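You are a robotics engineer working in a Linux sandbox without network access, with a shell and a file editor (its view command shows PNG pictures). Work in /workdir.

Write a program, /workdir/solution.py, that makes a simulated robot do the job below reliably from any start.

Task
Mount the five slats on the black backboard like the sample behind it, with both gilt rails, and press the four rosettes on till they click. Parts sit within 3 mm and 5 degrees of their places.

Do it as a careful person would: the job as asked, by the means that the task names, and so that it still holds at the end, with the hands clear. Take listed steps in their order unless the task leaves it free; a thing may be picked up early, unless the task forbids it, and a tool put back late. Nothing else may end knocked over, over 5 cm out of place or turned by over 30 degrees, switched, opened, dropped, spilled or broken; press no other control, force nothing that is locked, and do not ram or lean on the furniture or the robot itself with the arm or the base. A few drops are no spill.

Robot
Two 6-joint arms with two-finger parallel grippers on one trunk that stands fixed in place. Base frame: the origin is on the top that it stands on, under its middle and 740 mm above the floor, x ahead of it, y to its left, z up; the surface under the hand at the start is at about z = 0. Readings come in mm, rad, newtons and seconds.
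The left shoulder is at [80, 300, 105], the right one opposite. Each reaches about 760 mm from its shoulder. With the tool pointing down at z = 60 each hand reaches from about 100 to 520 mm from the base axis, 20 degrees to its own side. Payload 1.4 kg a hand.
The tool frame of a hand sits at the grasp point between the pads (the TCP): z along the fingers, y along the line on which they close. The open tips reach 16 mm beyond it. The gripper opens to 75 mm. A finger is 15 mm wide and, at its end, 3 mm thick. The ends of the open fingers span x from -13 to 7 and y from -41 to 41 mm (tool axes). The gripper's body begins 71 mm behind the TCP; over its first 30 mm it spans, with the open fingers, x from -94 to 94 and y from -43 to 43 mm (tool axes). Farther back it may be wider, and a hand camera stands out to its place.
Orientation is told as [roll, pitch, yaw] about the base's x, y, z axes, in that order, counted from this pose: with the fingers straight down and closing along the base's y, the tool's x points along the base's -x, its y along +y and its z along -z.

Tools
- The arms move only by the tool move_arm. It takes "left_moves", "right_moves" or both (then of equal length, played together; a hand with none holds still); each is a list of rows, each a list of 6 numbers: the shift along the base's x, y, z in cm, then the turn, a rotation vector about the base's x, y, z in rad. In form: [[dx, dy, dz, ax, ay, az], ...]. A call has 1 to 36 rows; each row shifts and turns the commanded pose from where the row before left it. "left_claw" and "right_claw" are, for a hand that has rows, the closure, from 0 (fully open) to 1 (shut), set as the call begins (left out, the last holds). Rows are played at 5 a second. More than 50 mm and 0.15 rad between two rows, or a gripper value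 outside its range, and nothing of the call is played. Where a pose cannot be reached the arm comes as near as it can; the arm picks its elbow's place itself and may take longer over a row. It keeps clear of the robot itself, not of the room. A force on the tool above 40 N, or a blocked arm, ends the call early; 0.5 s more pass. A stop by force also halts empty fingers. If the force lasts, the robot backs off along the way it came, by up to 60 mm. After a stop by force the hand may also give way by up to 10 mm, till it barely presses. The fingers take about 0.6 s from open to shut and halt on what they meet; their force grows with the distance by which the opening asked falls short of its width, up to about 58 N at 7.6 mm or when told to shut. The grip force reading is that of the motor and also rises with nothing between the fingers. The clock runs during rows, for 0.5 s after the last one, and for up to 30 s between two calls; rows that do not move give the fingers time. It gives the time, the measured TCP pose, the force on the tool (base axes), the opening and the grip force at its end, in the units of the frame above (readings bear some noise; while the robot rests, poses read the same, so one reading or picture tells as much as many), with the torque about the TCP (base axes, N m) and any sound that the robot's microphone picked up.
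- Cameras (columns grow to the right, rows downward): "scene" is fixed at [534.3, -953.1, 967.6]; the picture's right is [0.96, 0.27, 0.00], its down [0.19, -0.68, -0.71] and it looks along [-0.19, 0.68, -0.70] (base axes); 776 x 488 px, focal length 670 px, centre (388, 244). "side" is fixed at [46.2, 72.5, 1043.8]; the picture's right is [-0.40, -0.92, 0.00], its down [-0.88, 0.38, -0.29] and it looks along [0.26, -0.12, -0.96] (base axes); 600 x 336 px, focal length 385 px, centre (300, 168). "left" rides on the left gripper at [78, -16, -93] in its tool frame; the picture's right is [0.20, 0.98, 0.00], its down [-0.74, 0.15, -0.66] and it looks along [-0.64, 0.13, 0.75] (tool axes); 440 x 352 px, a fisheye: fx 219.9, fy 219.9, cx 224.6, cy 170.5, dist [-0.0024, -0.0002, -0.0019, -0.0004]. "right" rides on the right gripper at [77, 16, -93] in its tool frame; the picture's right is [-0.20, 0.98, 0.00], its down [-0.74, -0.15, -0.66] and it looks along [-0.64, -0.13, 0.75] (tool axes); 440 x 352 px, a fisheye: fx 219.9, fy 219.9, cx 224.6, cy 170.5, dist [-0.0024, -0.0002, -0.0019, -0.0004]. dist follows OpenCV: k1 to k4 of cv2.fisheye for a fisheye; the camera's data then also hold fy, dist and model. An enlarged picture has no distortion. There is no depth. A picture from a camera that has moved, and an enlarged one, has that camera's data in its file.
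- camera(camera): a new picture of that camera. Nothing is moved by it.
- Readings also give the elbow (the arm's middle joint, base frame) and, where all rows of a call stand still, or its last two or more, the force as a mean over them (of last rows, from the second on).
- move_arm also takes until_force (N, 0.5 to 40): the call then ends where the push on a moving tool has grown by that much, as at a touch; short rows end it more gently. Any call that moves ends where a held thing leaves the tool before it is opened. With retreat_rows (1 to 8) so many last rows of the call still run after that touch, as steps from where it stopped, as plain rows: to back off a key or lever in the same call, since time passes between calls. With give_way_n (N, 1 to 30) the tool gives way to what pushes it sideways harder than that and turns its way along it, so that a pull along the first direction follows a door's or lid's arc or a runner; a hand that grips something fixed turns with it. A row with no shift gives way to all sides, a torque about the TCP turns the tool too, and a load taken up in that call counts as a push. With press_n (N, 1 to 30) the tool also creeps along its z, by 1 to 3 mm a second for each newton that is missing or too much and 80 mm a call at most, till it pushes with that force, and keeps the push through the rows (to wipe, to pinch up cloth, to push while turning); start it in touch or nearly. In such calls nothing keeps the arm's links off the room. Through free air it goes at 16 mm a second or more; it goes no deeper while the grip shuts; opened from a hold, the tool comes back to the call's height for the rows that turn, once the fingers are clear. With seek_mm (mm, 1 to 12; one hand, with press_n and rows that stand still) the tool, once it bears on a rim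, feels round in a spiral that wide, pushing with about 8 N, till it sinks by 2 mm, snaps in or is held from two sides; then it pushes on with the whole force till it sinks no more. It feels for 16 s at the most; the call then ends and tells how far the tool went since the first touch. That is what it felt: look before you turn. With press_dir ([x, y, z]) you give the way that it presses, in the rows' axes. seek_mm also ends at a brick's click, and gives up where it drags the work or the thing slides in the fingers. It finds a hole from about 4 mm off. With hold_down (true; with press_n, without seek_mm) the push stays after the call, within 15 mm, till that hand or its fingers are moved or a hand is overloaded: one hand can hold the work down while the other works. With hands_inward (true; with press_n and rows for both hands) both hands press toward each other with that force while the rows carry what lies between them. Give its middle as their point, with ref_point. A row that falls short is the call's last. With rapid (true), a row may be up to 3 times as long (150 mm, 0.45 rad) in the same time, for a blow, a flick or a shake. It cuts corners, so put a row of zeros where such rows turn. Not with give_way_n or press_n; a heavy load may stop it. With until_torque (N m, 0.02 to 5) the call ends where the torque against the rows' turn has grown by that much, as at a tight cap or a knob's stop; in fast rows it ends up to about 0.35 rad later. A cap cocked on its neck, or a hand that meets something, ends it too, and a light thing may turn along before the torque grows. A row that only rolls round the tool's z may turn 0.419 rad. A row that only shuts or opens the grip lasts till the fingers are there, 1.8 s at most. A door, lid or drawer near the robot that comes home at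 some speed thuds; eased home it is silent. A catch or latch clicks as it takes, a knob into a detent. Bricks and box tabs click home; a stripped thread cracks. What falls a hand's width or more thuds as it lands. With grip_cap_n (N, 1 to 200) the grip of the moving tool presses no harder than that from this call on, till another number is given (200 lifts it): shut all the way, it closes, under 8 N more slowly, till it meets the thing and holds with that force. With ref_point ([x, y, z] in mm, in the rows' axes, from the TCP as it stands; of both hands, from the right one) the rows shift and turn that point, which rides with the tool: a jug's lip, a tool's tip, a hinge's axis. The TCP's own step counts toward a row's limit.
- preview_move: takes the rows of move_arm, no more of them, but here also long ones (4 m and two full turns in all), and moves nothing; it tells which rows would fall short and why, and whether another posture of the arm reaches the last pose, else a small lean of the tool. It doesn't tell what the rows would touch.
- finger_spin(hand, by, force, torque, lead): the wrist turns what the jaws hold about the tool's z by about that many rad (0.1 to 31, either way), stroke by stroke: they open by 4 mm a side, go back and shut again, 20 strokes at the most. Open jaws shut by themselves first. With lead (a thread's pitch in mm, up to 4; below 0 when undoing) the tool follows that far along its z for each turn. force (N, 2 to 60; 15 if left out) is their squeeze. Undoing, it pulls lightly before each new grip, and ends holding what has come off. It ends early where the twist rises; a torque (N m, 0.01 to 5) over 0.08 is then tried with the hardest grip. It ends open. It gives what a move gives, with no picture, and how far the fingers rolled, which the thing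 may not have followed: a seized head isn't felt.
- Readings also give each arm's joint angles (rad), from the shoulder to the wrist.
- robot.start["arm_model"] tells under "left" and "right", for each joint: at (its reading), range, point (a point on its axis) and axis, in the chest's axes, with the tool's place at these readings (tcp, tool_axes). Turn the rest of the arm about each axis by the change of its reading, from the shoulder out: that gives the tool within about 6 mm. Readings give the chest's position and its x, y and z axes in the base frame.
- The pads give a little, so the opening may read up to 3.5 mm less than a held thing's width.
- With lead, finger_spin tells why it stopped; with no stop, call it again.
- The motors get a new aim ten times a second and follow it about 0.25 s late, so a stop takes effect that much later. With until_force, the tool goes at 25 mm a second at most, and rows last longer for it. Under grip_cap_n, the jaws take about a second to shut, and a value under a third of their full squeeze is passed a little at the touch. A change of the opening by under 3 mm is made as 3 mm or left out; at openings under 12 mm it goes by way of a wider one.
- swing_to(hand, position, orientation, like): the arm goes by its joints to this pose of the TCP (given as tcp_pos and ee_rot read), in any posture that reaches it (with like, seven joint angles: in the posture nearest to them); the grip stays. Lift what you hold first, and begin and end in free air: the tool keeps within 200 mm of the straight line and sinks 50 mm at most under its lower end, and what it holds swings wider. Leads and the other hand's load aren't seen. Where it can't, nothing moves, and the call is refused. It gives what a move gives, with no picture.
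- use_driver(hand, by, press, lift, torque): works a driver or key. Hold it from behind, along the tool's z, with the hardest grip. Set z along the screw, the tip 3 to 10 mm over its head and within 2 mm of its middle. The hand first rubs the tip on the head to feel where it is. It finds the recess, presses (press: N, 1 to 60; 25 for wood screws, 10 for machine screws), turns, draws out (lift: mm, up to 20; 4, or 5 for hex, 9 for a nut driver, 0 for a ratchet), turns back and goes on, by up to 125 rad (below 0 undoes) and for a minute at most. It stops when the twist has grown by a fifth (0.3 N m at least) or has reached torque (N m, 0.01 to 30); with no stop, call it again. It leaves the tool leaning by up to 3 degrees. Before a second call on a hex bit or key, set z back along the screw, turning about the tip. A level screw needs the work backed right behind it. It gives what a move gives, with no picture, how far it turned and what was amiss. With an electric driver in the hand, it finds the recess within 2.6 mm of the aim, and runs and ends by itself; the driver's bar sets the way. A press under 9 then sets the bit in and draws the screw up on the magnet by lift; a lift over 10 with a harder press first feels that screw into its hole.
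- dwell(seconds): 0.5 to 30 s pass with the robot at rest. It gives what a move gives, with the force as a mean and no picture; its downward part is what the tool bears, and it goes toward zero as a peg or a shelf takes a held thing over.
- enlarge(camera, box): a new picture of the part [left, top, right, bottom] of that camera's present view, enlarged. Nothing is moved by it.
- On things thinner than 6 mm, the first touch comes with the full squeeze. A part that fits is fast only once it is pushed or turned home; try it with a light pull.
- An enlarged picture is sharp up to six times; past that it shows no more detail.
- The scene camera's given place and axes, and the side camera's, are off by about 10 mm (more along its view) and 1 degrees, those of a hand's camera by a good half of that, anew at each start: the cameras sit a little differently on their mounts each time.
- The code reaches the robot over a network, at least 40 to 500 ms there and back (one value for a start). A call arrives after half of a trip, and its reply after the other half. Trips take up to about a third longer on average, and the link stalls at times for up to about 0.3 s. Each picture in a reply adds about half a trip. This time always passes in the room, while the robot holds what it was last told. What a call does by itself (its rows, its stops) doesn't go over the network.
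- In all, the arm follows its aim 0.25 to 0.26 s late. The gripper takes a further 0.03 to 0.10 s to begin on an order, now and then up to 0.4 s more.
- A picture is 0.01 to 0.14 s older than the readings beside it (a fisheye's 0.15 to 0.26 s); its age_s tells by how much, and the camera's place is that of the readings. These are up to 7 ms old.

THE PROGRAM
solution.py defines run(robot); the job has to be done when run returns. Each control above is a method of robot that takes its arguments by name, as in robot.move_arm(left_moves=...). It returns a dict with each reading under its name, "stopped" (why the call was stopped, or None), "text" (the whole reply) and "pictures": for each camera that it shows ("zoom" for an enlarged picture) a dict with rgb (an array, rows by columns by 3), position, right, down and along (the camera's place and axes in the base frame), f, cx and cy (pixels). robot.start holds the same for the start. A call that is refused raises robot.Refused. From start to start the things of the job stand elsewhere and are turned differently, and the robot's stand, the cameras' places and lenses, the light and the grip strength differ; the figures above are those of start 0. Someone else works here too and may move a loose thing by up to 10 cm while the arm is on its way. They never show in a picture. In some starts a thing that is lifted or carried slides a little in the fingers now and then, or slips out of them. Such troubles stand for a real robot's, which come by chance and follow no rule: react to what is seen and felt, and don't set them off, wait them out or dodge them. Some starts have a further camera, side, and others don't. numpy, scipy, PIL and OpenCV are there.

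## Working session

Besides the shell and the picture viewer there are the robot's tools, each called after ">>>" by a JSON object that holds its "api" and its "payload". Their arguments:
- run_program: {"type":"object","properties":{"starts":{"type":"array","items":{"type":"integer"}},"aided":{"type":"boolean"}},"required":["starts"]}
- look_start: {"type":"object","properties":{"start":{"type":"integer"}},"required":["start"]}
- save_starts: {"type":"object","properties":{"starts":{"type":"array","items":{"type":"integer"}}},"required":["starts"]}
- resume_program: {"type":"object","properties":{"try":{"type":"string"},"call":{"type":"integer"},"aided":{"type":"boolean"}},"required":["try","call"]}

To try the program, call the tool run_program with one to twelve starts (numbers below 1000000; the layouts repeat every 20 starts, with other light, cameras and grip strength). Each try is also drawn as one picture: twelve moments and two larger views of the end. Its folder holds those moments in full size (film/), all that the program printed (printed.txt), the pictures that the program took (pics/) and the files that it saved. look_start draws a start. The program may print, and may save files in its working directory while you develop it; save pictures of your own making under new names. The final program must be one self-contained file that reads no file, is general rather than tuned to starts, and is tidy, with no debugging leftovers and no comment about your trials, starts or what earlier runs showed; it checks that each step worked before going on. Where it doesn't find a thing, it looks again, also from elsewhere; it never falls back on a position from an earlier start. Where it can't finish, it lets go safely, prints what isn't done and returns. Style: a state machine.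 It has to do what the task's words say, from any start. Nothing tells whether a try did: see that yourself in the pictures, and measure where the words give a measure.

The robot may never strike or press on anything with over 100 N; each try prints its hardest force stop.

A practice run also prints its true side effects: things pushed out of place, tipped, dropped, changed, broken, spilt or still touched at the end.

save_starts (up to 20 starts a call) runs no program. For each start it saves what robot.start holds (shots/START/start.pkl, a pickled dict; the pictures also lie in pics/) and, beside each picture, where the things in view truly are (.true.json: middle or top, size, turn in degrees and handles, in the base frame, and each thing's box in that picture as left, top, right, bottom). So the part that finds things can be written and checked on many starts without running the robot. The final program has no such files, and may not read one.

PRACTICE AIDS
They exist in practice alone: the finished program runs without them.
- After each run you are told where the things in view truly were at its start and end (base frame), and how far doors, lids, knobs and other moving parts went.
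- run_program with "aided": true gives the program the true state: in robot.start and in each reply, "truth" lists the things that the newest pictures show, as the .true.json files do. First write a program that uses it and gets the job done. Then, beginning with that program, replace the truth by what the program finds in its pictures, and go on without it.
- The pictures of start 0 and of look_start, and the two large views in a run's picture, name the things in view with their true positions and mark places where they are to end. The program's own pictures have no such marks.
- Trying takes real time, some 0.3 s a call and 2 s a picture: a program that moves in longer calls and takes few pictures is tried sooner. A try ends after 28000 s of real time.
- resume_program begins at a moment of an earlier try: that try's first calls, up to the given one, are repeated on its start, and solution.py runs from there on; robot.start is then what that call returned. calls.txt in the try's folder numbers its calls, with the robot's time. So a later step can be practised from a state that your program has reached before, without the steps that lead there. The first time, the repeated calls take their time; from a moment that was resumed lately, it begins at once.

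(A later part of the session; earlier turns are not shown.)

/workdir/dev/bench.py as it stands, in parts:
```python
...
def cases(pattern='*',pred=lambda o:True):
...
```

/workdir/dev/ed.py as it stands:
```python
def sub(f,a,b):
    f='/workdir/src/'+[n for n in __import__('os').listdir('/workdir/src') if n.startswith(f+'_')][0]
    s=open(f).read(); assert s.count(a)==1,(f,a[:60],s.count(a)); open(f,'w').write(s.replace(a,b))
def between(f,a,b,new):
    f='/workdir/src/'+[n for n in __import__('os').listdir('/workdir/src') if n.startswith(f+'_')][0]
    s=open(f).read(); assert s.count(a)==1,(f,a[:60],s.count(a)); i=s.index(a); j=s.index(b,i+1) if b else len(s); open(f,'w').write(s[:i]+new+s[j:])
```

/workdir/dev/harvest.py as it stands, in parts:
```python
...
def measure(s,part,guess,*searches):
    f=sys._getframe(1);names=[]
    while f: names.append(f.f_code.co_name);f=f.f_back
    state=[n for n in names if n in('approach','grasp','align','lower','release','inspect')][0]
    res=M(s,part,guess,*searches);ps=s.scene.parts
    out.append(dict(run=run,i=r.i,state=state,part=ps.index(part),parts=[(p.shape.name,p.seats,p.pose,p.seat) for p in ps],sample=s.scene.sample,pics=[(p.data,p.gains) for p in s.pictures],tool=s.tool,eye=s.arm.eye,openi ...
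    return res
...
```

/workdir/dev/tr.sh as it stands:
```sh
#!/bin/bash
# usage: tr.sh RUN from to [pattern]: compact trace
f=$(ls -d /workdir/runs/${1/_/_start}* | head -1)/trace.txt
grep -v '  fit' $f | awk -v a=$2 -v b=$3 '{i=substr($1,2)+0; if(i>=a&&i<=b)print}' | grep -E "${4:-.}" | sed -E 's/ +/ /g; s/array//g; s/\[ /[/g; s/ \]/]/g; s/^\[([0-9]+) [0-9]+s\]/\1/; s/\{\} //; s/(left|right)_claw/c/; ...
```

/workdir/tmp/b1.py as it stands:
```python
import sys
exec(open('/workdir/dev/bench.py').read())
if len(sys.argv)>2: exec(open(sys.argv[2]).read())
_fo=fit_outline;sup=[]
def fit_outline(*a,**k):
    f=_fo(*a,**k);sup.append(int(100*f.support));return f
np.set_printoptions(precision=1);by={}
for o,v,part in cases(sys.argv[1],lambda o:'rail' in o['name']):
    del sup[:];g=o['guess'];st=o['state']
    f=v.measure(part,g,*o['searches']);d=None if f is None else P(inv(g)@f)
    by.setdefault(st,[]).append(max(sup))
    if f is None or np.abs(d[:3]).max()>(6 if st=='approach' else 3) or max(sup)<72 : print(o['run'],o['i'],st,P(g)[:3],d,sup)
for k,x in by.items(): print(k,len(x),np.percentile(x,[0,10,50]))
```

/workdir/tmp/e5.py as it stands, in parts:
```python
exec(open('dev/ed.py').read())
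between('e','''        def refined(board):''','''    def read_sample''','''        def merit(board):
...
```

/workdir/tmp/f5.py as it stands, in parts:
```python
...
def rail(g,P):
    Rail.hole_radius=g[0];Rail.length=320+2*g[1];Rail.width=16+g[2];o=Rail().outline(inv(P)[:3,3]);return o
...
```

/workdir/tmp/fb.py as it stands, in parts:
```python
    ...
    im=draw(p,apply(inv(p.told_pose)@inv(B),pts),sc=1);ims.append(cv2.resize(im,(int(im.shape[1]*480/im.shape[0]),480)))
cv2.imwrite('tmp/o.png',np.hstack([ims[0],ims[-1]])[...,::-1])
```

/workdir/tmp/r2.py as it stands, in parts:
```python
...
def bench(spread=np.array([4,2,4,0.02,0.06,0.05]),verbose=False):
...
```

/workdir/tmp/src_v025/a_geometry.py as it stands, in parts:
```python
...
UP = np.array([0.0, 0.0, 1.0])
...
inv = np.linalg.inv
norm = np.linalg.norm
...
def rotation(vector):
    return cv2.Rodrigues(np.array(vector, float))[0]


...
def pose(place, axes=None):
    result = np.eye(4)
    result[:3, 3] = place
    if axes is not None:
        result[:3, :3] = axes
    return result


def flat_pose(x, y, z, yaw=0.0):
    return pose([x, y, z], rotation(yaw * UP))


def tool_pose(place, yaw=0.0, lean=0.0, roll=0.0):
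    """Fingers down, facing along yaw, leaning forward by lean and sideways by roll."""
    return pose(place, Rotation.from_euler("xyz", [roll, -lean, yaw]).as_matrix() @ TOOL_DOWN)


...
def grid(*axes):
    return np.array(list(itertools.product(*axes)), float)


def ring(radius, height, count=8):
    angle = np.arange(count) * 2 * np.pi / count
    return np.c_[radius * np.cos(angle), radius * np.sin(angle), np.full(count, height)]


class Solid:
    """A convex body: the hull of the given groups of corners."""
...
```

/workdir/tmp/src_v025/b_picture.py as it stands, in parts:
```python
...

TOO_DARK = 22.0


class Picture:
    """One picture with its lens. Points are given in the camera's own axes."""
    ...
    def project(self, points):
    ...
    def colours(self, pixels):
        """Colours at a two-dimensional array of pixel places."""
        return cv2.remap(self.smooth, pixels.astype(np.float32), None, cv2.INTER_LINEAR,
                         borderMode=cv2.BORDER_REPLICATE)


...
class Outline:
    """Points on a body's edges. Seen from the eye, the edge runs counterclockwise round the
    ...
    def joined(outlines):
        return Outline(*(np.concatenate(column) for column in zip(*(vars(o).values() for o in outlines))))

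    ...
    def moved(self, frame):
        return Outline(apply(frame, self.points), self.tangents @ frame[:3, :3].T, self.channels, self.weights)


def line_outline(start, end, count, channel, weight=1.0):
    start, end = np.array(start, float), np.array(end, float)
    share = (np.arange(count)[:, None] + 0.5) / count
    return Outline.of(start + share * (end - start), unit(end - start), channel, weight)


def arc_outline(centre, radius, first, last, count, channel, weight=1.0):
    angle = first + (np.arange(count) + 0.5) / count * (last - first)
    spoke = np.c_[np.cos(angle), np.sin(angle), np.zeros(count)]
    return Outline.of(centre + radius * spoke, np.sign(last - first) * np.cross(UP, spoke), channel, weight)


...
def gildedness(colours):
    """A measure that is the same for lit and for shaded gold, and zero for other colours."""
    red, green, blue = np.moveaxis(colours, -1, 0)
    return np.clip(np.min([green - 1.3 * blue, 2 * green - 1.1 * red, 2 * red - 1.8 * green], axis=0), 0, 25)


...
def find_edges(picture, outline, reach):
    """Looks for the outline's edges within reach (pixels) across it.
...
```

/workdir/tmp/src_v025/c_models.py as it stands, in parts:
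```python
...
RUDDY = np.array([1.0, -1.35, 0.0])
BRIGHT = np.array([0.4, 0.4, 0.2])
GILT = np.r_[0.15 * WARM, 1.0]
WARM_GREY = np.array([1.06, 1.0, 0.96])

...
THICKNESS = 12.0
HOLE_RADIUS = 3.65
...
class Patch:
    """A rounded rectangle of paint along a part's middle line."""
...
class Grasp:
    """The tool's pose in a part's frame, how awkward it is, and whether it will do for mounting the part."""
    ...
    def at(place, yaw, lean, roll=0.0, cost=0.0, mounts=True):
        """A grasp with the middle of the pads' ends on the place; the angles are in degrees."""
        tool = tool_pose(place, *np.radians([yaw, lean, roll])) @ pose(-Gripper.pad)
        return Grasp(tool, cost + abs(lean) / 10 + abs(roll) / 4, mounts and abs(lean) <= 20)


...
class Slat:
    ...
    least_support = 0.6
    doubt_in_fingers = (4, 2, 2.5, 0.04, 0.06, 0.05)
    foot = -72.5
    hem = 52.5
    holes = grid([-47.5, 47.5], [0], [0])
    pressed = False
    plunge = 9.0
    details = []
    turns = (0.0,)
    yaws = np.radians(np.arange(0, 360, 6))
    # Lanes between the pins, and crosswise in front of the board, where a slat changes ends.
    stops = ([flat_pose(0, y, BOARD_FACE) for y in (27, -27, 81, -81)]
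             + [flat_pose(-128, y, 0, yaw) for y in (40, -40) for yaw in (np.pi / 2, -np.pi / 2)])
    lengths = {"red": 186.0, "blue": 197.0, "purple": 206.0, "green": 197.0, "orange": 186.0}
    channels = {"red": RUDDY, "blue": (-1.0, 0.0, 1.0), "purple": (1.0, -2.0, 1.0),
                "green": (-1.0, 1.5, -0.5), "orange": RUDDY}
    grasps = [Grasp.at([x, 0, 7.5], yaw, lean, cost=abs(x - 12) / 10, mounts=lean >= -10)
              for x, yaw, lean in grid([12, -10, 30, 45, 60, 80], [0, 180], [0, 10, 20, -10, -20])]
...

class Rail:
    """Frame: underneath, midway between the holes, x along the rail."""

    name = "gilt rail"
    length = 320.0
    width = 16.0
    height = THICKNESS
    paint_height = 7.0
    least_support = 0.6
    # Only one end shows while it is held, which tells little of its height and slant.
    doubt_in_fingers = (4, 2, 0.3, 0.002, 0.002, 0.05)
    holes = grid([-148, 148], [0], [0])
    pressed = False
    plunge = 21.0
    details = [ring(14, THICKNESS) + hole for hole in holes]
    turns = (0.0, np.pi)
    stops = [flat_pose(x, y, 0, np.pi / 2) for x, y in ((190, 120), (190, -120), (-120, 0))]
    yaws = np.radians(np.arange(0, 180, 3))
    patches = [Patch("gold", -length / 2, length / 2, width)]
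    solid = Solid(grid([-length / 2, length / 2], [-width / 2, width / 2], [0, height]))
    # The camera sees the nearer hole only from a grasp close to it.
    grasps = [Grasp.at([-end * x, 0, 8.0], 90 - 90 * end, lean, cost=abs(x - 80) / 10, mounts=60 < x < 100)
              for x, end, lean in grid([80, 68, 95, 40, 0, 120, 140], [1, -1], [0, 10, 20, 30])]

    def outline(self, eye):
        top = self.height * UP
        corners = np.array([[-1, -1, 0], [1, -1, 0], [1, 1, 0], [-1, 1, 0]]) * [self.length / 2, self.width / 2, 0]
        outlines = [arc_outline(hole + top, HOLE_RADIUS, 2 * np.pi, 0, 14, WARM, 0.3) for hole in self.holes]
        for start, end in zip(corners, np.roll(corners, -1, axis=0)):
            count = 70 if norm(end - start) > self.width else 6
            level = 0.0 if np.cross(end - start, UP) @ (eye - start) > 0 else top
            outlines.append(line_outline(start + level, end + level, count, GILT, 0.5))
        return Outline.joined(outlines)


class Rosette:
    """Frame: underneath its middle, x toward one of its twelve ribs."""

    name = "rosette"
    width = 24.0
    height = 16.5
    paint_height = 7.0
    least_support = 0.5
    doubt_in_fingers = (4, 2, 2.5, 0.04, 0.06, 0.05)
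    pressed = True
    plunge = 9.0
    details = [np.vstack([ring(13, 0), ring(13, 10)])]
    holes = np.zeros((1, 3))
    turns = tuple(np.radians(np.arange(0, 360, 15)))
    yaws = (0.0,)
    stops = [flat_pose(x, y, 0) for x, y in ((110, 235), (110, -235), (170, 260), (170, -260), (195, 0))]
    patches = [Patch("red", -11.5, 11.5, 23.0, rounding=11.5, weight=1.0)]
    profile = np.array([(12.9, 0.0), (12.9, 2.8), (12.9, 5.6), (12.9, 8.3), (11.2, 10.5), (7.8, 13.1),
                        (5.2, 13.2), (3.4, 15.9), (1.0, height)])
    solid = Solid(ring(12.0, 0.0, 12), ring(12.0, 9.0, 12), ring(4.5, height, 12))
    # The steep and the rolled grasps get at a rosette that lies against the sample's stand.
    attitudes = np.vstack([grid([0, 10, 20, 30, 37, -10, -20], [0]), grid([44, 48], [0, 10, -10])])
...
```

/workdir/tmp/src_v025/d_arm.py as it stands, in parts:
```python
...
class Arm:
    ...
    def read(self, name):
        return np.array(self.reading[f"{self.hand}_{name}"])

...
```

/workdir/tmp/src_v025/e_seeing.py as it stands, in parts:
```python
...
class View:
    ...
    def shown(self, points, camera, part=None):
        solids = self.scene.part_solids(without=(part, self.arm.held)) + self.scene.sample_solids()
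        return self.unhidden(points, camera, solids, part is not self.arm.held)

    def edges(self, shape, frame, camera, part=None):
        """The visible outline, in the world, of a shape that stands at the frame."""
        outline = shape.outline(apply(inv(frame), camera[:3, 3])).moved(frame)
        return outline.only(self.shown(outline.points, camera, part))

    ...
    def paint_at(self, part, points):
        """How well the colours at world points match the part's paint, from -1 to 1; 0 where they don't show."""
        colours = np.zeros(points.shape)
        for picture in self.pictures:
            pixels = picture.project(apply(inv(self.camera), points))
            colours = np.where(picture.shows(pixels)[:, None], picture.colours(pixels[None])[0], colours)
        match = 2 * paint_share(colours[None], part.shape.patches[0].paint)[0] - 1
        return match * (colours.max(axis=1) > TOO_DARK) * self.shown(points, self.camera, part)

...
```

```bash
cd /workdir && cat >> dev/bench.py <<'E'
def edges_pic(v,part,frame,mm=0.7):
    o=v.edges(part.shape,frame,v.camera,part).moved(inv(v.camera));ims=[]
    for p in v.pictures:
        sc=2 if p.fisheye is not None else 1.6
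        im=cv2.resize(np.clip(p.rgb,0,255).astype('u1'),None,fx=sc,fy=sc,interpolation=cv2.INTER_CUBIC)
        reach=float(np.clip(mm*p.focal[0]/np.median(norm(o.points,axis=1)),2,30))
        n,e,found,inv_=find_edges(p,o,reach);px=p.project(o.points);hit=found&(norm(e-px,axis=1)<max(1,.4*reach))
        for u,h,s in zip(px,hit,inv_):
            if np.abs(u).max()<3000 and s: cv2.circle(im,tuple(np.round((u+.5)*sc-.5).astype(int)),2,(0,255,0) if h else (255,0,255),-1)
        ims.append(im[:704])
    return np.hstack(ims)[...,::-1]
E
cat > tmp/b2.py <<'E'
import sys
exec(open('/workdir/dev/bench.py').read())
ims=[]
for a in sys.argv[1:]:
    run,i=a.split(':')
    for o,v,part in cases(run,lambda o:o['i']==int(i)):
        f=v.measure(part,o['guess'],o['searches'][0]) if 'U' else None
        if f is None or norm((f-o['guess'])[:3,3])>10: f=o['guess']
        ims.append(edges_pic(v,part,f));break
w=max(i.shape[1] for i in ims)
cv2.imwrite('tmp/o.png',cv2.resize(np.vstack([np.pad(i,((0,0),(0,w-i.shape[1]),(0,0))) for i in ims]),None,fx=.55,fy=.55,interpolation=cv2.INTER_AREA))
E
python tmp/b2.py 024_402:254 024_530:203 025_709:254 026_856:237
```

```text
(no output)
```

View /workdir/tmp/o.png

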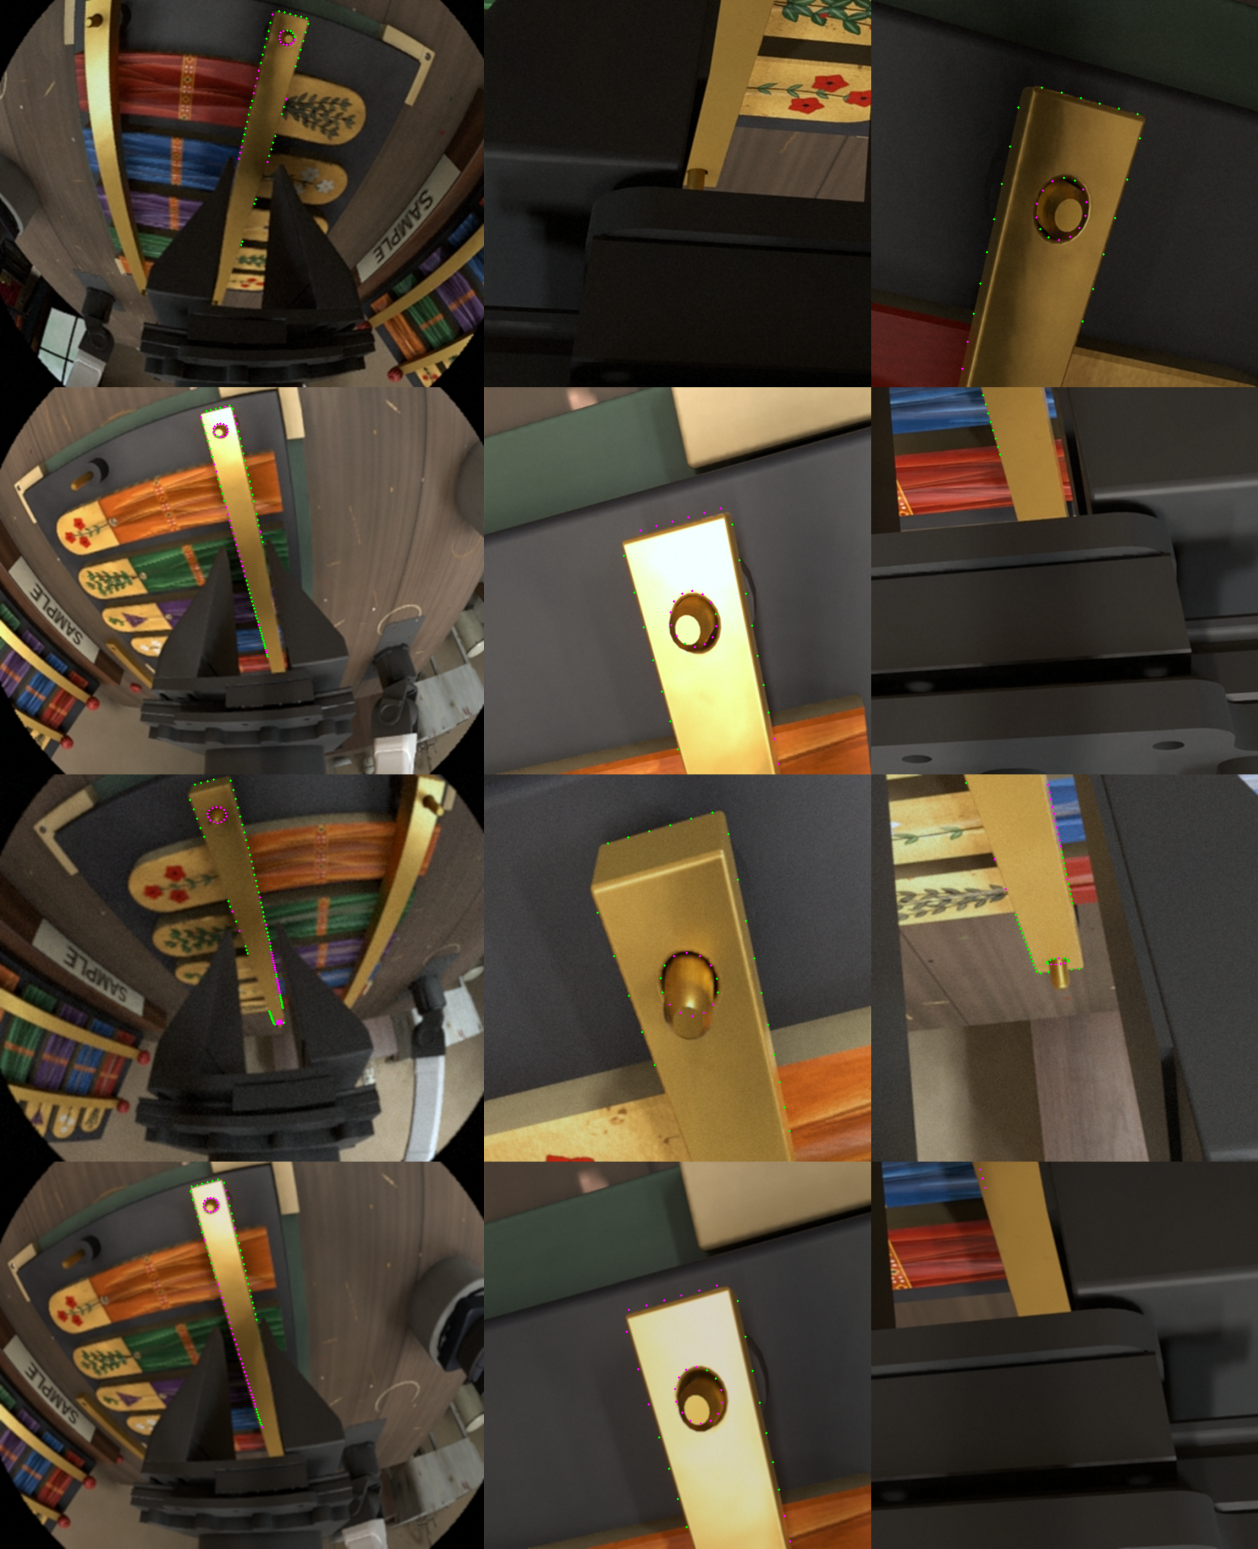

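```bash
cd /workdir && python - <<'E'
exec(open('dev/ed.py').read())
sub('b','TOO_DARK = 22.0\n','TOO_DARK = 22.0\n# From this much green on, a colour may be that of a light mirrored in the part.\nGLARE = 200.0\n')
sub('b','''    """A measure that is the same for lit and for shaded gold, and zero for other colours."""
    red, green, blue = np.moveaxis(colours, -1, 0)
    return np.clip(np.min([green - 1.3 * blue, 2 * green - 1.1 * red, 2 * red - 1.8 * green], axis=0), 0, 25)''','''    """A measure that is the same for shaded, lit and glaring gold, and zero for other colours."""
    red, green, blue = np.moveaxis(colours, -1, 0)
    gold = np.min([green - 1.3 * blue, 2 * green - 1.1 * red, 2 * red - 1.8 * green], axis=0)
    return np.clip(np.maximum(gold, green - GLARE), 0, 25)''')
sub('e','''        return match * (colours.max(axis=1) > TOO_DARK) * self.shown(points, self.camera, part)''','''        telling = (colours.max(axis=1) > TOO_DARK) & ((colours[:, 1] < GLARE) | (match > 0))
        return match * telling * self.shown(points, self.camera, part)''')
E
cat > tmp/v1.py <<'E'
_ro=Rail.outline
def _o(self,eye):
    o=_ro(self,eye);c=o.channels.copy();c[:28,:3]=[0.8,0.3,-0.4];return Outline(o.points,o.tangents,c,o.weights)
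Rail.outline=_o
E
export OMP_NUM_THREADS=1 OPENBLAS_NUM_THREADS=1; (python tmp/b1.py '02[45]*' > tmp/x1.txt & python tmp/b1.py '02[45]*' tmp/v1.py > tmp/x2.txt; wait); cat tmp/x1.txt; echo; cat tmp/x2.txt
```

```text
024_402 211 lower [-47.4   0.5  33.2] [-0.  -0.3  0.   0.   0.  -0.1] [68, 69]
024_402 237 align [47.8 -0.2 58.5] [-0.   0.3  0.   0.  -0.  -0.1] [69, 59]
024_402 241 align [47.2  1.5 56.5] [ 0.  -0.4  0.   0.  -0.   0.2] [66, 67]
024_402 245 align [47.4  0.3 58.1] [-0.  0.  0.  0. -0. -0.] [64, 61]
024_402 254 release [47.5  0.  32. ] [-0.6 -1.3 -0.  -0.   0.   0. ] [64, 64, 64]
024_530 210 approach [-47.6  35.9  32.5] [-35.9   0.   -0.2  -0.    0.   -0.1] [42, 90]
024_530 258 inspect [47.5  0.  32. ] [ 0.8 -0.3  1.  -0.   0.  -0.3] [68]
025_625 266 inspect [-47.5   0.   32. ] [ 4.2 -0.3 -0.7 -0.   0.   0. ] [70, 71]
025_625 268 inspect [-47.5   0.   32. ] None [0]
025_646 239 lower [47.4  0.  33.9] [ 0.  0. -0. -0. -0. -0.] [70, 71]
025_709 254 release [47.5  0.  32. ] [ 0.6 -1.   0.1  0.  -0.2 -0.2] [67, 66, 66]
025_772 206 align [-46.2   0.4  58.2] [ 0.6 -0.4 -5.4 -0.3 -2.8 -0. ] [76, 85]
025_772 234 approach [ 191.1 -133.7    0. ] [-24.    0.6  -0.5  -0.    0.    0.8] [71, 85]
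025_815 258 lower [47.   0.6 31.5] [-0.  -0.3 -0.  -0.  -0.  -0.2] [67, 69]
approach 28 [84.  85.7 93.5]
grasp 32 [82.  90.1 95. ]
align 86 [64.  78.  82.5]
lower 26 [69.  71.5 78.5]
release 26 [64.  72.5 81. ]
inspect 27 [ 0.  72.8 82. ]

024_402 237 align [47.8 -0.2 58.5] [-0.   0.3  0.   0.  -0.  -0.1] [66, 66]
024_402 245 align [47.4  0.3 58.1] [-0.   0.1  0.   0.  -0.  -0. ] [62, 60]
024_402 254 release [47.5  0.  32. ] [-0.6 -1.3 -0.  -0.   0.   0. ] [68, 68, 71]
024_530 210 approach [-47.6  35.9  32.5] [-35.9   0.   -0.2  -0.    0.   -0.1] [40, 88]
024_530 258 inspect [47.5  0.  32. ] [ 0.8 -0.3  1.  -0.   0.  -0.3] [70]
025_625 268 inspect [-47.5   0.   32. ] None [0]
025_709 254 release [47.5  0.  32. ] [ 0.6 -1.   0.1  0.  -0.2 -0.2] [68, 68, 67]
025_772 206 align [-46.2   0.4  58.2] [ 0.4 -0.2 -4.3 -1.9 -2.9 -0. ] [62, 80]
025_772 234 approach [ 191.1 -133.7    0. ] [-23.9   0.6  -0.5  -0.    0.    0.8] [71, 89]
025_772 274 inspect [-47.5   0.   32. ] [ 5.1 -0.2 -0.3 -0.   0.1  0. ] [82, 85]
approach 28 [83.  88.  93.5]
grasp 32 [86. 88. 96.]
align 86 [62. 79. 82.]
lower 26 [72. 73. 81.]
release 26 [68.  72.5 80. ]
inspect 27 [ 0.  75.2 83. ]
```

```bash
cd /workdir && W=200 dev/tr.sh 025_772 192 227 'measure|misses|mv' | cut -c1-150; python - <<'E'
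import glob,re
for f in sorted(glob.glob('runs/02[0-5]_*/trace.txt')):
    st=''
    for l in open(f):
        m=re.match(r'\[(\d+) \d+s\] ([A-Z]+)',l)
        if m: st=m.group(2)
        if st in('ALIGN',) and 'measure' in l and 'None' not in l:
            d=[float(x) for x in re.findall(r'-?\d+\.\d*',l.split(' d ')[1].split('sup')[0])]
            if max(map(abs,d[:3]))>3 or max(map(abs,d[3:5]))>5: print(f[5:17],l.split('measure')[0].strip(),l.split('measure')[1].split('[')[0],d,l.split('sup')[1].strip())
E
```

```text
192 measure gilt rail [200.7 176.7 -0.5 -0.1 -0.0 89.8] d [0.1 0.6 -0.4 -0.0 -0.0 -0.0] sup [97]
193 mv l 3 {'c': 1.0} [497.4, 345.3, 14.7] w 14.8 F [1.9, 0.0, 0.8] 
194 mv l 9 [436.4, 343.1, 81.7] w 14.8 F [1.3, 0.2, -0.3] 
195 mv l 36 [244.0, 166.9, 85.5] w 14.8 F [-0.9, 0.6, -0.6] 
198 measure gilt rail [-49.0 0.4 71.4 -0.1 0.1 89.7] d [0.0 0.0 -0.0 -0.0 0.0 -0.2] sup [83]
198 misses [-3.1 -0.5 15.7 -1.6 -0.6 12.8]
199 mv l 21 [245.6, 168.1, 71.1] w 14.8 F [0.3, -0.1, -0.5] 
202 measure gilt rail [-47.4 1.4 56.5 0.1 -0.4 89.9] d [-0.0 -0.0 -0.0 -0.0 -0. -0.0] sup [80]
202 misses [0.0 1.0 -1.4 -0.0 1.0 -0.9]
203 mv l 20 [246.6, 167.2, 72.7] w 14.8 F [0.1, 0.3, -0.5] 
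206 measure gilt rail [-45.8 1.0 52.7 -0.5 -3.2 89.8] d [0.5 -0.3 -5.4 -0.2 -2.7 -0.0] sup [76, 85]
206 misses [0.3 0.7 -12.5 1.3 0.3 2.6]
207 mv l 20 [244.6, 167.7, 72.8] w 14.8 F [0.0, 1.0, -0.6] 
210 measure gilt rail [-47.6 1.3 56.0 -0. -0.5 90.4] d [-0.0 -0.1 0.0 -0. -0.0 0.0] sup [85]
210 misses [1.3 0.8 -1.4 -1.5 0.8 -0.9]
211 mv l 20 [245.6, 166.2, 75.1] w 14.8 F [-1.0, 0.8, -0.5] 
214 measure gilt rail [-47.2 -0.7 59.4 -0.3 -0.0 89.6] d [0.0 0.1 -0.0 -0. 0. -0.0] sup [85]
214 misses [-1.9 -1.2 2.1 0. -1.2 1.0]
215 mv l 20 [246.1, 168.0, 73.7] w 14.8 F [-0.0, 0.4, -0.7] 
218 measure gilt rail [-46.4 1.3 57.3 -0.1 -0.4 89.9] d [0.0 -0.0 0. -0. -0. 0.0] sup [84]
218 misses [0.2 0.9 -0.5 0.2 0.9 0.1]
219 mv l 32 [246.3, 167.3, 46.7] w 14.8 F [0.0, -0.0, -0.2] 
222 measure gilt rail [-46.0 0.8 30.2 -0.2 -0.6 90.0] d [0.0 0.3 0.0 0.0 -0.0 -0.1] sup [72, 78]
222 misses [-0.2 0.5 -2.5 0.4 0.5 -0.3]
223 mv l 3 {'c': 0.6} [246.1, 167.1, 46.7] w 24.2 F [-0.0, 0.2, -0.0] 
224 mv l 7 [247.4, 167.0, 71.8] w 24.2 F [-0.0, -0.3, -2.2] 
227 measure gilt rail [-47.6 -0. 31.4 -0.0 0.0 89.9] d [-0. 0.1 -0.5 -0.0 0.0 -0.0] sup [78, 51, 78, 51]
020_start189 [280 592s]  gilt rail  [0.22, -0.22, -3.21, -0.14, -0.72, 0.4] [67, 75]
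020_start212 [190 470s]  gilt rail  [-0.77, 1.81, 7.53, -1.21, 3.07, -0.95] [74, 83]
021_start254 [403 893s]  rosette  [-0.7, -0.11, 1.43, 0.24, -5.35, 9.22] [78, 88, 65]
021_start254 [428 963s]  rosette  [-2.21, -0.27, 3.11, -1.37, -2.08, 12.92] [58, 83, 71]
021_start254 [509 1120s]  rosette  [-4.47, 1.51, -0.81, -0.18, -0.47, 12.67] [34, 95, 86]
021_start276 [186 450s]  gilt rail  [28.49, 0.84, -0.0, -0.0, 0.0, 0.23] [66, 68, 71, 49]
021_start276 [195 465s]  gilt rail  [-28.78, -0.84, -0.03, -0.01, -0.01, -0.56] [65, 96]
021_start298 [329 758s]  rosette  [-0.06, -0.01, -3.39, -1.22, 0.71, 13.87] [58, 91, 89]
022_start230 [357 815s]  rosette  [5.97, 7.81, -3.24, -1.75, 1.76, 14.84] [53, 48, 52, 60, 62, 60]
022_start453 [368 910s]  rosette  [-4.17, 4.12, 2.13, -1.03, -1.89, -10.08] [76, 75, 81]
025_start772 [206 612s]  gilt rail  [0.55, -0.38, -5.44, -0.29, -2.78, -0.01] [76, 85]
```

```bash
cd /workdir && python - <<'E'
exec(open('dev/ed.py').read())
sub('a','''def tool_pose(place''','''def rolled(degrees, middle, height):
    """A body rolled about the line along x at its middle's height, with that line brought to the height."""
    return pose(height * UP, rotation([np.radians(degrees), 0, 0])) @ pose(-middle * UP)


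def tool_pose(place''')
sub('c','''    turns = (0.0,)
    yaws = np.radians(np.arange(0, 360, 6))''','''    turns = [np.eye(4)]
    yaws = np.radians(np.arange(0, 360, 6))''')
between('c','class Rail:','class Rosette:','''class Rail:
    """Frame: underneath, midway between the holes, x along the rail."""

    name = "gilt rail"
    length = 320.0
    width = 16.0
    height = THICKNESS
    paint_height = 7.0
    least_support = 0.6
    # Only one end shows while it is held, which tells little of its height and slant.
    doubt_in_fingers = (4, 2, 0.3, 0.002, 0.002, 0.05)
    holes = grid([-148, 148], [0], [0])
    pressed = False
    plunge = 21.0
    details = [ring(14, THICKNESS) + hole for hole in holes]
    turns = [flat_pose(0, 0, 0, yaw) for yaw in (0, np.pi)]
    stops = ([flat_pose(x, y, 0, np.pi / 2) for x, y in ((190, 120), (190, -120), (-120, 0))]
             + [flat_pose(x, y, 0) for x, y in grid([-10, 40], [250, -250])])
    yaws = np.radians(np.arange(0, 180, 3))
    patches = [Patch("gold", -length / 2, length / 2, width)]
    solid = Solid(grid([-length / 2, length / 2], [-width / 2, width / 2], [0, height]))
    # A rail that lies on its side is taken by its upper half and stood on an edge, from which it falls flat.
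    tipped = rolled(90, THICKNESS / 2, width / 2)
    on_edge = [turn @ rolled(angle, THICKNESS / 2, 11.0) for turn, angle in itertools.product(turns, (38, 142))]
    # The camera sees the nearer hole only from a grasp close to it.
    grasps = ([Grasp.at([-end * x, 0, 8.0], 90 - 90 * end, lean, cost=abs(x - 80) / 10, mounts=60 < x < 100)
               for x, end, lean in grid([80, 68, 95, 40, 0, 120, 140], [1, -1], [0, 10, 20, 30])])
    tipped_grasps = [Grasp.at([-end * x, 0, 13.0], 90 - 90 * end, lean, cost=abs(x - 60) / 10, mounts=False)
                     for x, end, lean in grid([60, 30, 90, 120], [1, -1], [0, 15, 30])]

    def outline(self, eye):
        half, top = np.array([self.length, self.width, self.height]) / 2, self.height * UP
        faces = np.vstack([np.eye(3), -np.eye(3)])
        shows = faces @ (eye - top / 2) > np.tile(half, 2)
        outlines = [arc_outline(hole + top, HOLE_RADIUS, 2 * np.pi, 0, 14, SUNLIT, 0.3)
                    for hole in self.holes if eye[2] > abs(eye[1]) / 3 + self.height]
        for front, back in itertools.product(faces[shows], faces[~shows]):
            middle, along = top / 2 + (front + back) * half, np.cross(front, back) * half
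            if along.any():
                outlines.append(line_outline(middle - along, middle + along, 70 if along[0] else 6, GILT, 0.5))
        return Outline.joined(outlines)


''')
sub('c','BRIGHT = np.array([0.4, 0.4, 0.2])\n','BRIGHT = np.array([0.4, 0.4, 0.2])\nSUNLIT = np.array([0.8, 0.3, -0.4])\n')
sub('c','''    turns = tuple(np.radians(np.arange(0, 360, 15)))''','''    turns = [flat_pose(0, 0, 0, yaw) for yaw in np.radians(np.arange(0, 360, 15))]''')
E
grep -n "turn\b\|turns" src/[e-g]*.py
```

```text
src/e_seeing.py:13:    return flat_pose(*frame[:2, 3], 0.0, yaw_of(frame)) if lies else frame
src/e_seeing.py:38:        return ([(solid, self.sample) for solid in Sample.solids]
src/e_seeing.py:42:        return [(part.shape.solid, part.pose) for part in self.parts if part.pose is not None and part not in without]
src/e_seeing.py:45:        return [part for part in self.parts if part.seat is not None]
src/e_seeing.py:49:        return [seat for seat in part.seats if not any(np.allclose(seat, other) for other in taken)]
src/e_seeing.py:64:        return self.tool @ self.arm.eye
src/e_seeing.py:68:        return self.arm.tool @ inv(self.tool) @ goal
src/e_seeing.py:90:        return shown
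src/e_seeing.py:94:        return self.unhidden(points, camera, solids, part is not self.arm.held)
src/e_seeing.py:99:        return outline.only(self.shown(outline.points, camera, part))
src/e_seeing.py:105:        return Fit(self.camera @ fit.pose, fit.support, fit.count)
src/e_seeing.py:115:        return match * telling * self.shown(points, self.camera, part)
src/e_seeing.py:122:        return np.count_nonzero(match) > 8 and match[match != 0].mean() > -0.4
src/e_seeing.py:127:            return [guess @ flat_pose(0, 0, 0, turn) for turn in np.radians([0, 10, -10])]
src/e_seeing.py:133:        return [guess] + [guess @ pose([shift, 0, 0])] * int(abs(shift) > 3)
src/e_seeing.py:136:        """The part's world pose, or None if it isn't there. The searches are tried in turn till one
src/e_seeing.py:150:        return best
src/e_seeing.py:155:            return Outline.joined([self.edges(Backboard, np.eye(4), camera)]
src/e_seeing.py:162:            return True
src/e_seeing.py:163:        return False
src/e_seeing.py:173:        return middles[(area > 5) & (area < 500) & (grey[tuple(middles.astype(int).T[::-1])] > 0.4)]
src/e_seeing.py:183:            return picture.project(apply(inv(camera) @ board, Backboard.studs))[:, None] - spots
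src/e_seeing.py:186:            return np.exp(-(norm(gaps(board), axis=2).min(axis=1) / tolerance) ** 2).sum()
src/e_seeing.py:192:            return 2 * agreement(board) - due.sum()
src/e_seeing.py:202:            return nudged(board, twist)
src/e_seeing.py:208:            return False
src/e_seeing.py:214:            return False
src/e_seeing.py:216:        return self.register(doubt=10.0)
src/e_seeing.py:228:            return shares[columns, order], [colours[index] for index in order]
src/e_seeing.py:234:            return None
src/e_seeing.py:244:            return Outline.joined(outlines)
src/e_seeing.py:248:        return order
src/e_seeing.py:274:        return near
src/e_seeing.py:311:        return found, best
src/f_planning.py:29:    return nudged(raised(tool, min(height, 10.0)), [0, 0, max(height - 10.0, 0.0) / tool[2, 2], 0, 0, 0])
src/f_planning.py:38:    return [raised(tool, min(rise, 10.0)), lifted, pose(free, tool[:3, :3])]
src/f_planning.py:67:        return nearest
src/f_planning.py:86:        return self.known_costs[key]
src/f_planning.py:94:        return grasp.cost + self.working_cost(arm, tool, source[2, 3]) + 20 * np.any(hidden, axis=0).mean()
src/f_planning.py:98:        return self.clearance([self.part.shape.solid], frame, TRAVEL_HEIGHT - 20) > 10
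src/f_planning.py:105:        return [above, lifted, shift @ lifted, shift @ free]
src/f_planning.py:109:        on it. Where the straight way won't do, the part is drawn back from the sample while it turns."""
src/f_planning.py:115:                return way, True
src/f_planning.py:116:        return way, False
src/f_planning.py:126:            for target, turn in itertools.product(targets, shape.turns) if taking < limit else ():
src/f_planning.py:127:                turned = target @ flat_pose(0, 0, 0, turn)
src/f_planning.py:136:        return best
src/f_planning.py:141:        return [stop for stop in self.part.shape.stops if self.clearance(body, stop, stop[2, 3] + 4) > 3.0]
src/f_planning.py:158:        return best
src/g_job.py:46:    return tool_pose([x, arm.side * y, z], arm.side * np.radians(yaw), np.radians(lean))
src/g_job.py:52:    return norm(misses[:, :2], axis=1).max(), misses[:, 2].max()
src/g_job.py:62:    return offsets[odds.argmax()]
src/g_job.py:66:    """A round part's pose without the turn that only tells where its ribs stand."""
src/g_job.py:67:    return frame @ flat_pose(0, 0, 0, yaw_of(inv(frame) @ like)) if shape.pressed else frame
src/g_job.py:84:        return self.transfer.arm
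src/g_job.py:104:            return False
src/g_job.py:108:        return arm.move(*way, *self.way_up(arm, goal)[::-1], goal, **options)
src/g_job.py:112:            return Planner(self.arms, self.scene, arm.held).way_up(tool, arm.grip)
src/g_job.py:113:        return way_out(tool, self.scene)
src/g_job.py:119:                return True
src/g_job.py:121:        return arm.tool[2, 3] > TRAVEL_HEIGHT - 20
src/g_job.py:129:        return View(arm, self.scene)
src/g_job.py:135:        return view.measure(self.part, guess, *searches)
src/g_job.py:141:        for seat, turn in itertools.product(seats, shape.turns):
src/g_job.py:142:            aside, above = hole_misses(shape, found, seat @ flat_pose(0, 0, 0, turn))
src/g_job.py:158:            return False
src/g_job.py:160:        turn = flat_pose(0, 0, 0, yaw_of(drift))
src/g_job.py:161:        arm.base = pose((view.tool[:3, 3] - apply(turn, arm.tool[:3, 3])) * [1, 1, 0]) @ turn
src/g_job.py:170:        return len(arm.sightings) >= 4
src/g_job.py:179:                return State.FINISH
src/g_job.py:187:            return State.FINISH
src/g_job.py:195:        return State.CHOOSE
src/g_job.py:204:            return State.INSPECT
src/g_job.py:207:            return State.FINISH
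src/g_job.py:212:        return State.APPROACH if self.transfer else State.SEARCH
src/g_job.py:228:        return State.CHOOSE
src/g_job.py:236:            return State.CHOOSE
src/g_job.py:244:            return State.SEARCH
src/g_job.py:248:        return State.GRASP if part.seat is None and moved < 15.0 and cost < self.transfer.cost + 5.0 else State.CHOOSE
src/g_job.py:255:                return self.grasp_failed()
src/g_job.py:258:                return self.grasp_failed()
src/g_job.py:268:            return self.grasp_failed()
src/g_job.py:271:        return State.CARRY
src/g_job.py:276:        return State.CHOOSE
src/g_job.py:279:        return -5.0 < self.arm.opening - self.part.shape.width < 3.0
src/g_job.py:291:        return view, found is not None
src/g_job.py:296:        return State.SEARCH
src/g_job.py:302:        return State.CARRY
src/g_job.py:310:            return self.part_lost()
src/g_job.py:312:            return State.ALIGN
src/g_job.py:313:        return State.FINISH if transfer.target is transfer.source else self.take_back()
src/g_job.py:323:                return self.take_back()
src/g_job.py:330:                return self.part_lost()
src/g_job.py:331:        return State.LOWER
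src/g_job.py:344:            return self.part_lost()
src/g_job.py:346:            return State.RELEASE
src/g_job.py:349:            return self.take_back()
src/g_job.py:354:            return State.PRESS if shape.pressed else State.RELEASE
src/g_job.py:357:        return State.CARRY if len(self.failed_offsets) < MOST_LOWERINGS else self.take_back()
src/g_job.py:361:        return State.RELEASE
src/g_job.py:379:            return State.SEARCH
src/g_job.py:383:        return State.CHOOSE
src/g_job.py:397:        return State.CHOOSE
src/g_job.py:401:        return found is not None and np.abs(hole_misses(part.shape, found, part.pose)).max() < 3.0
src/g_job.py:416:        return State.DONE
```

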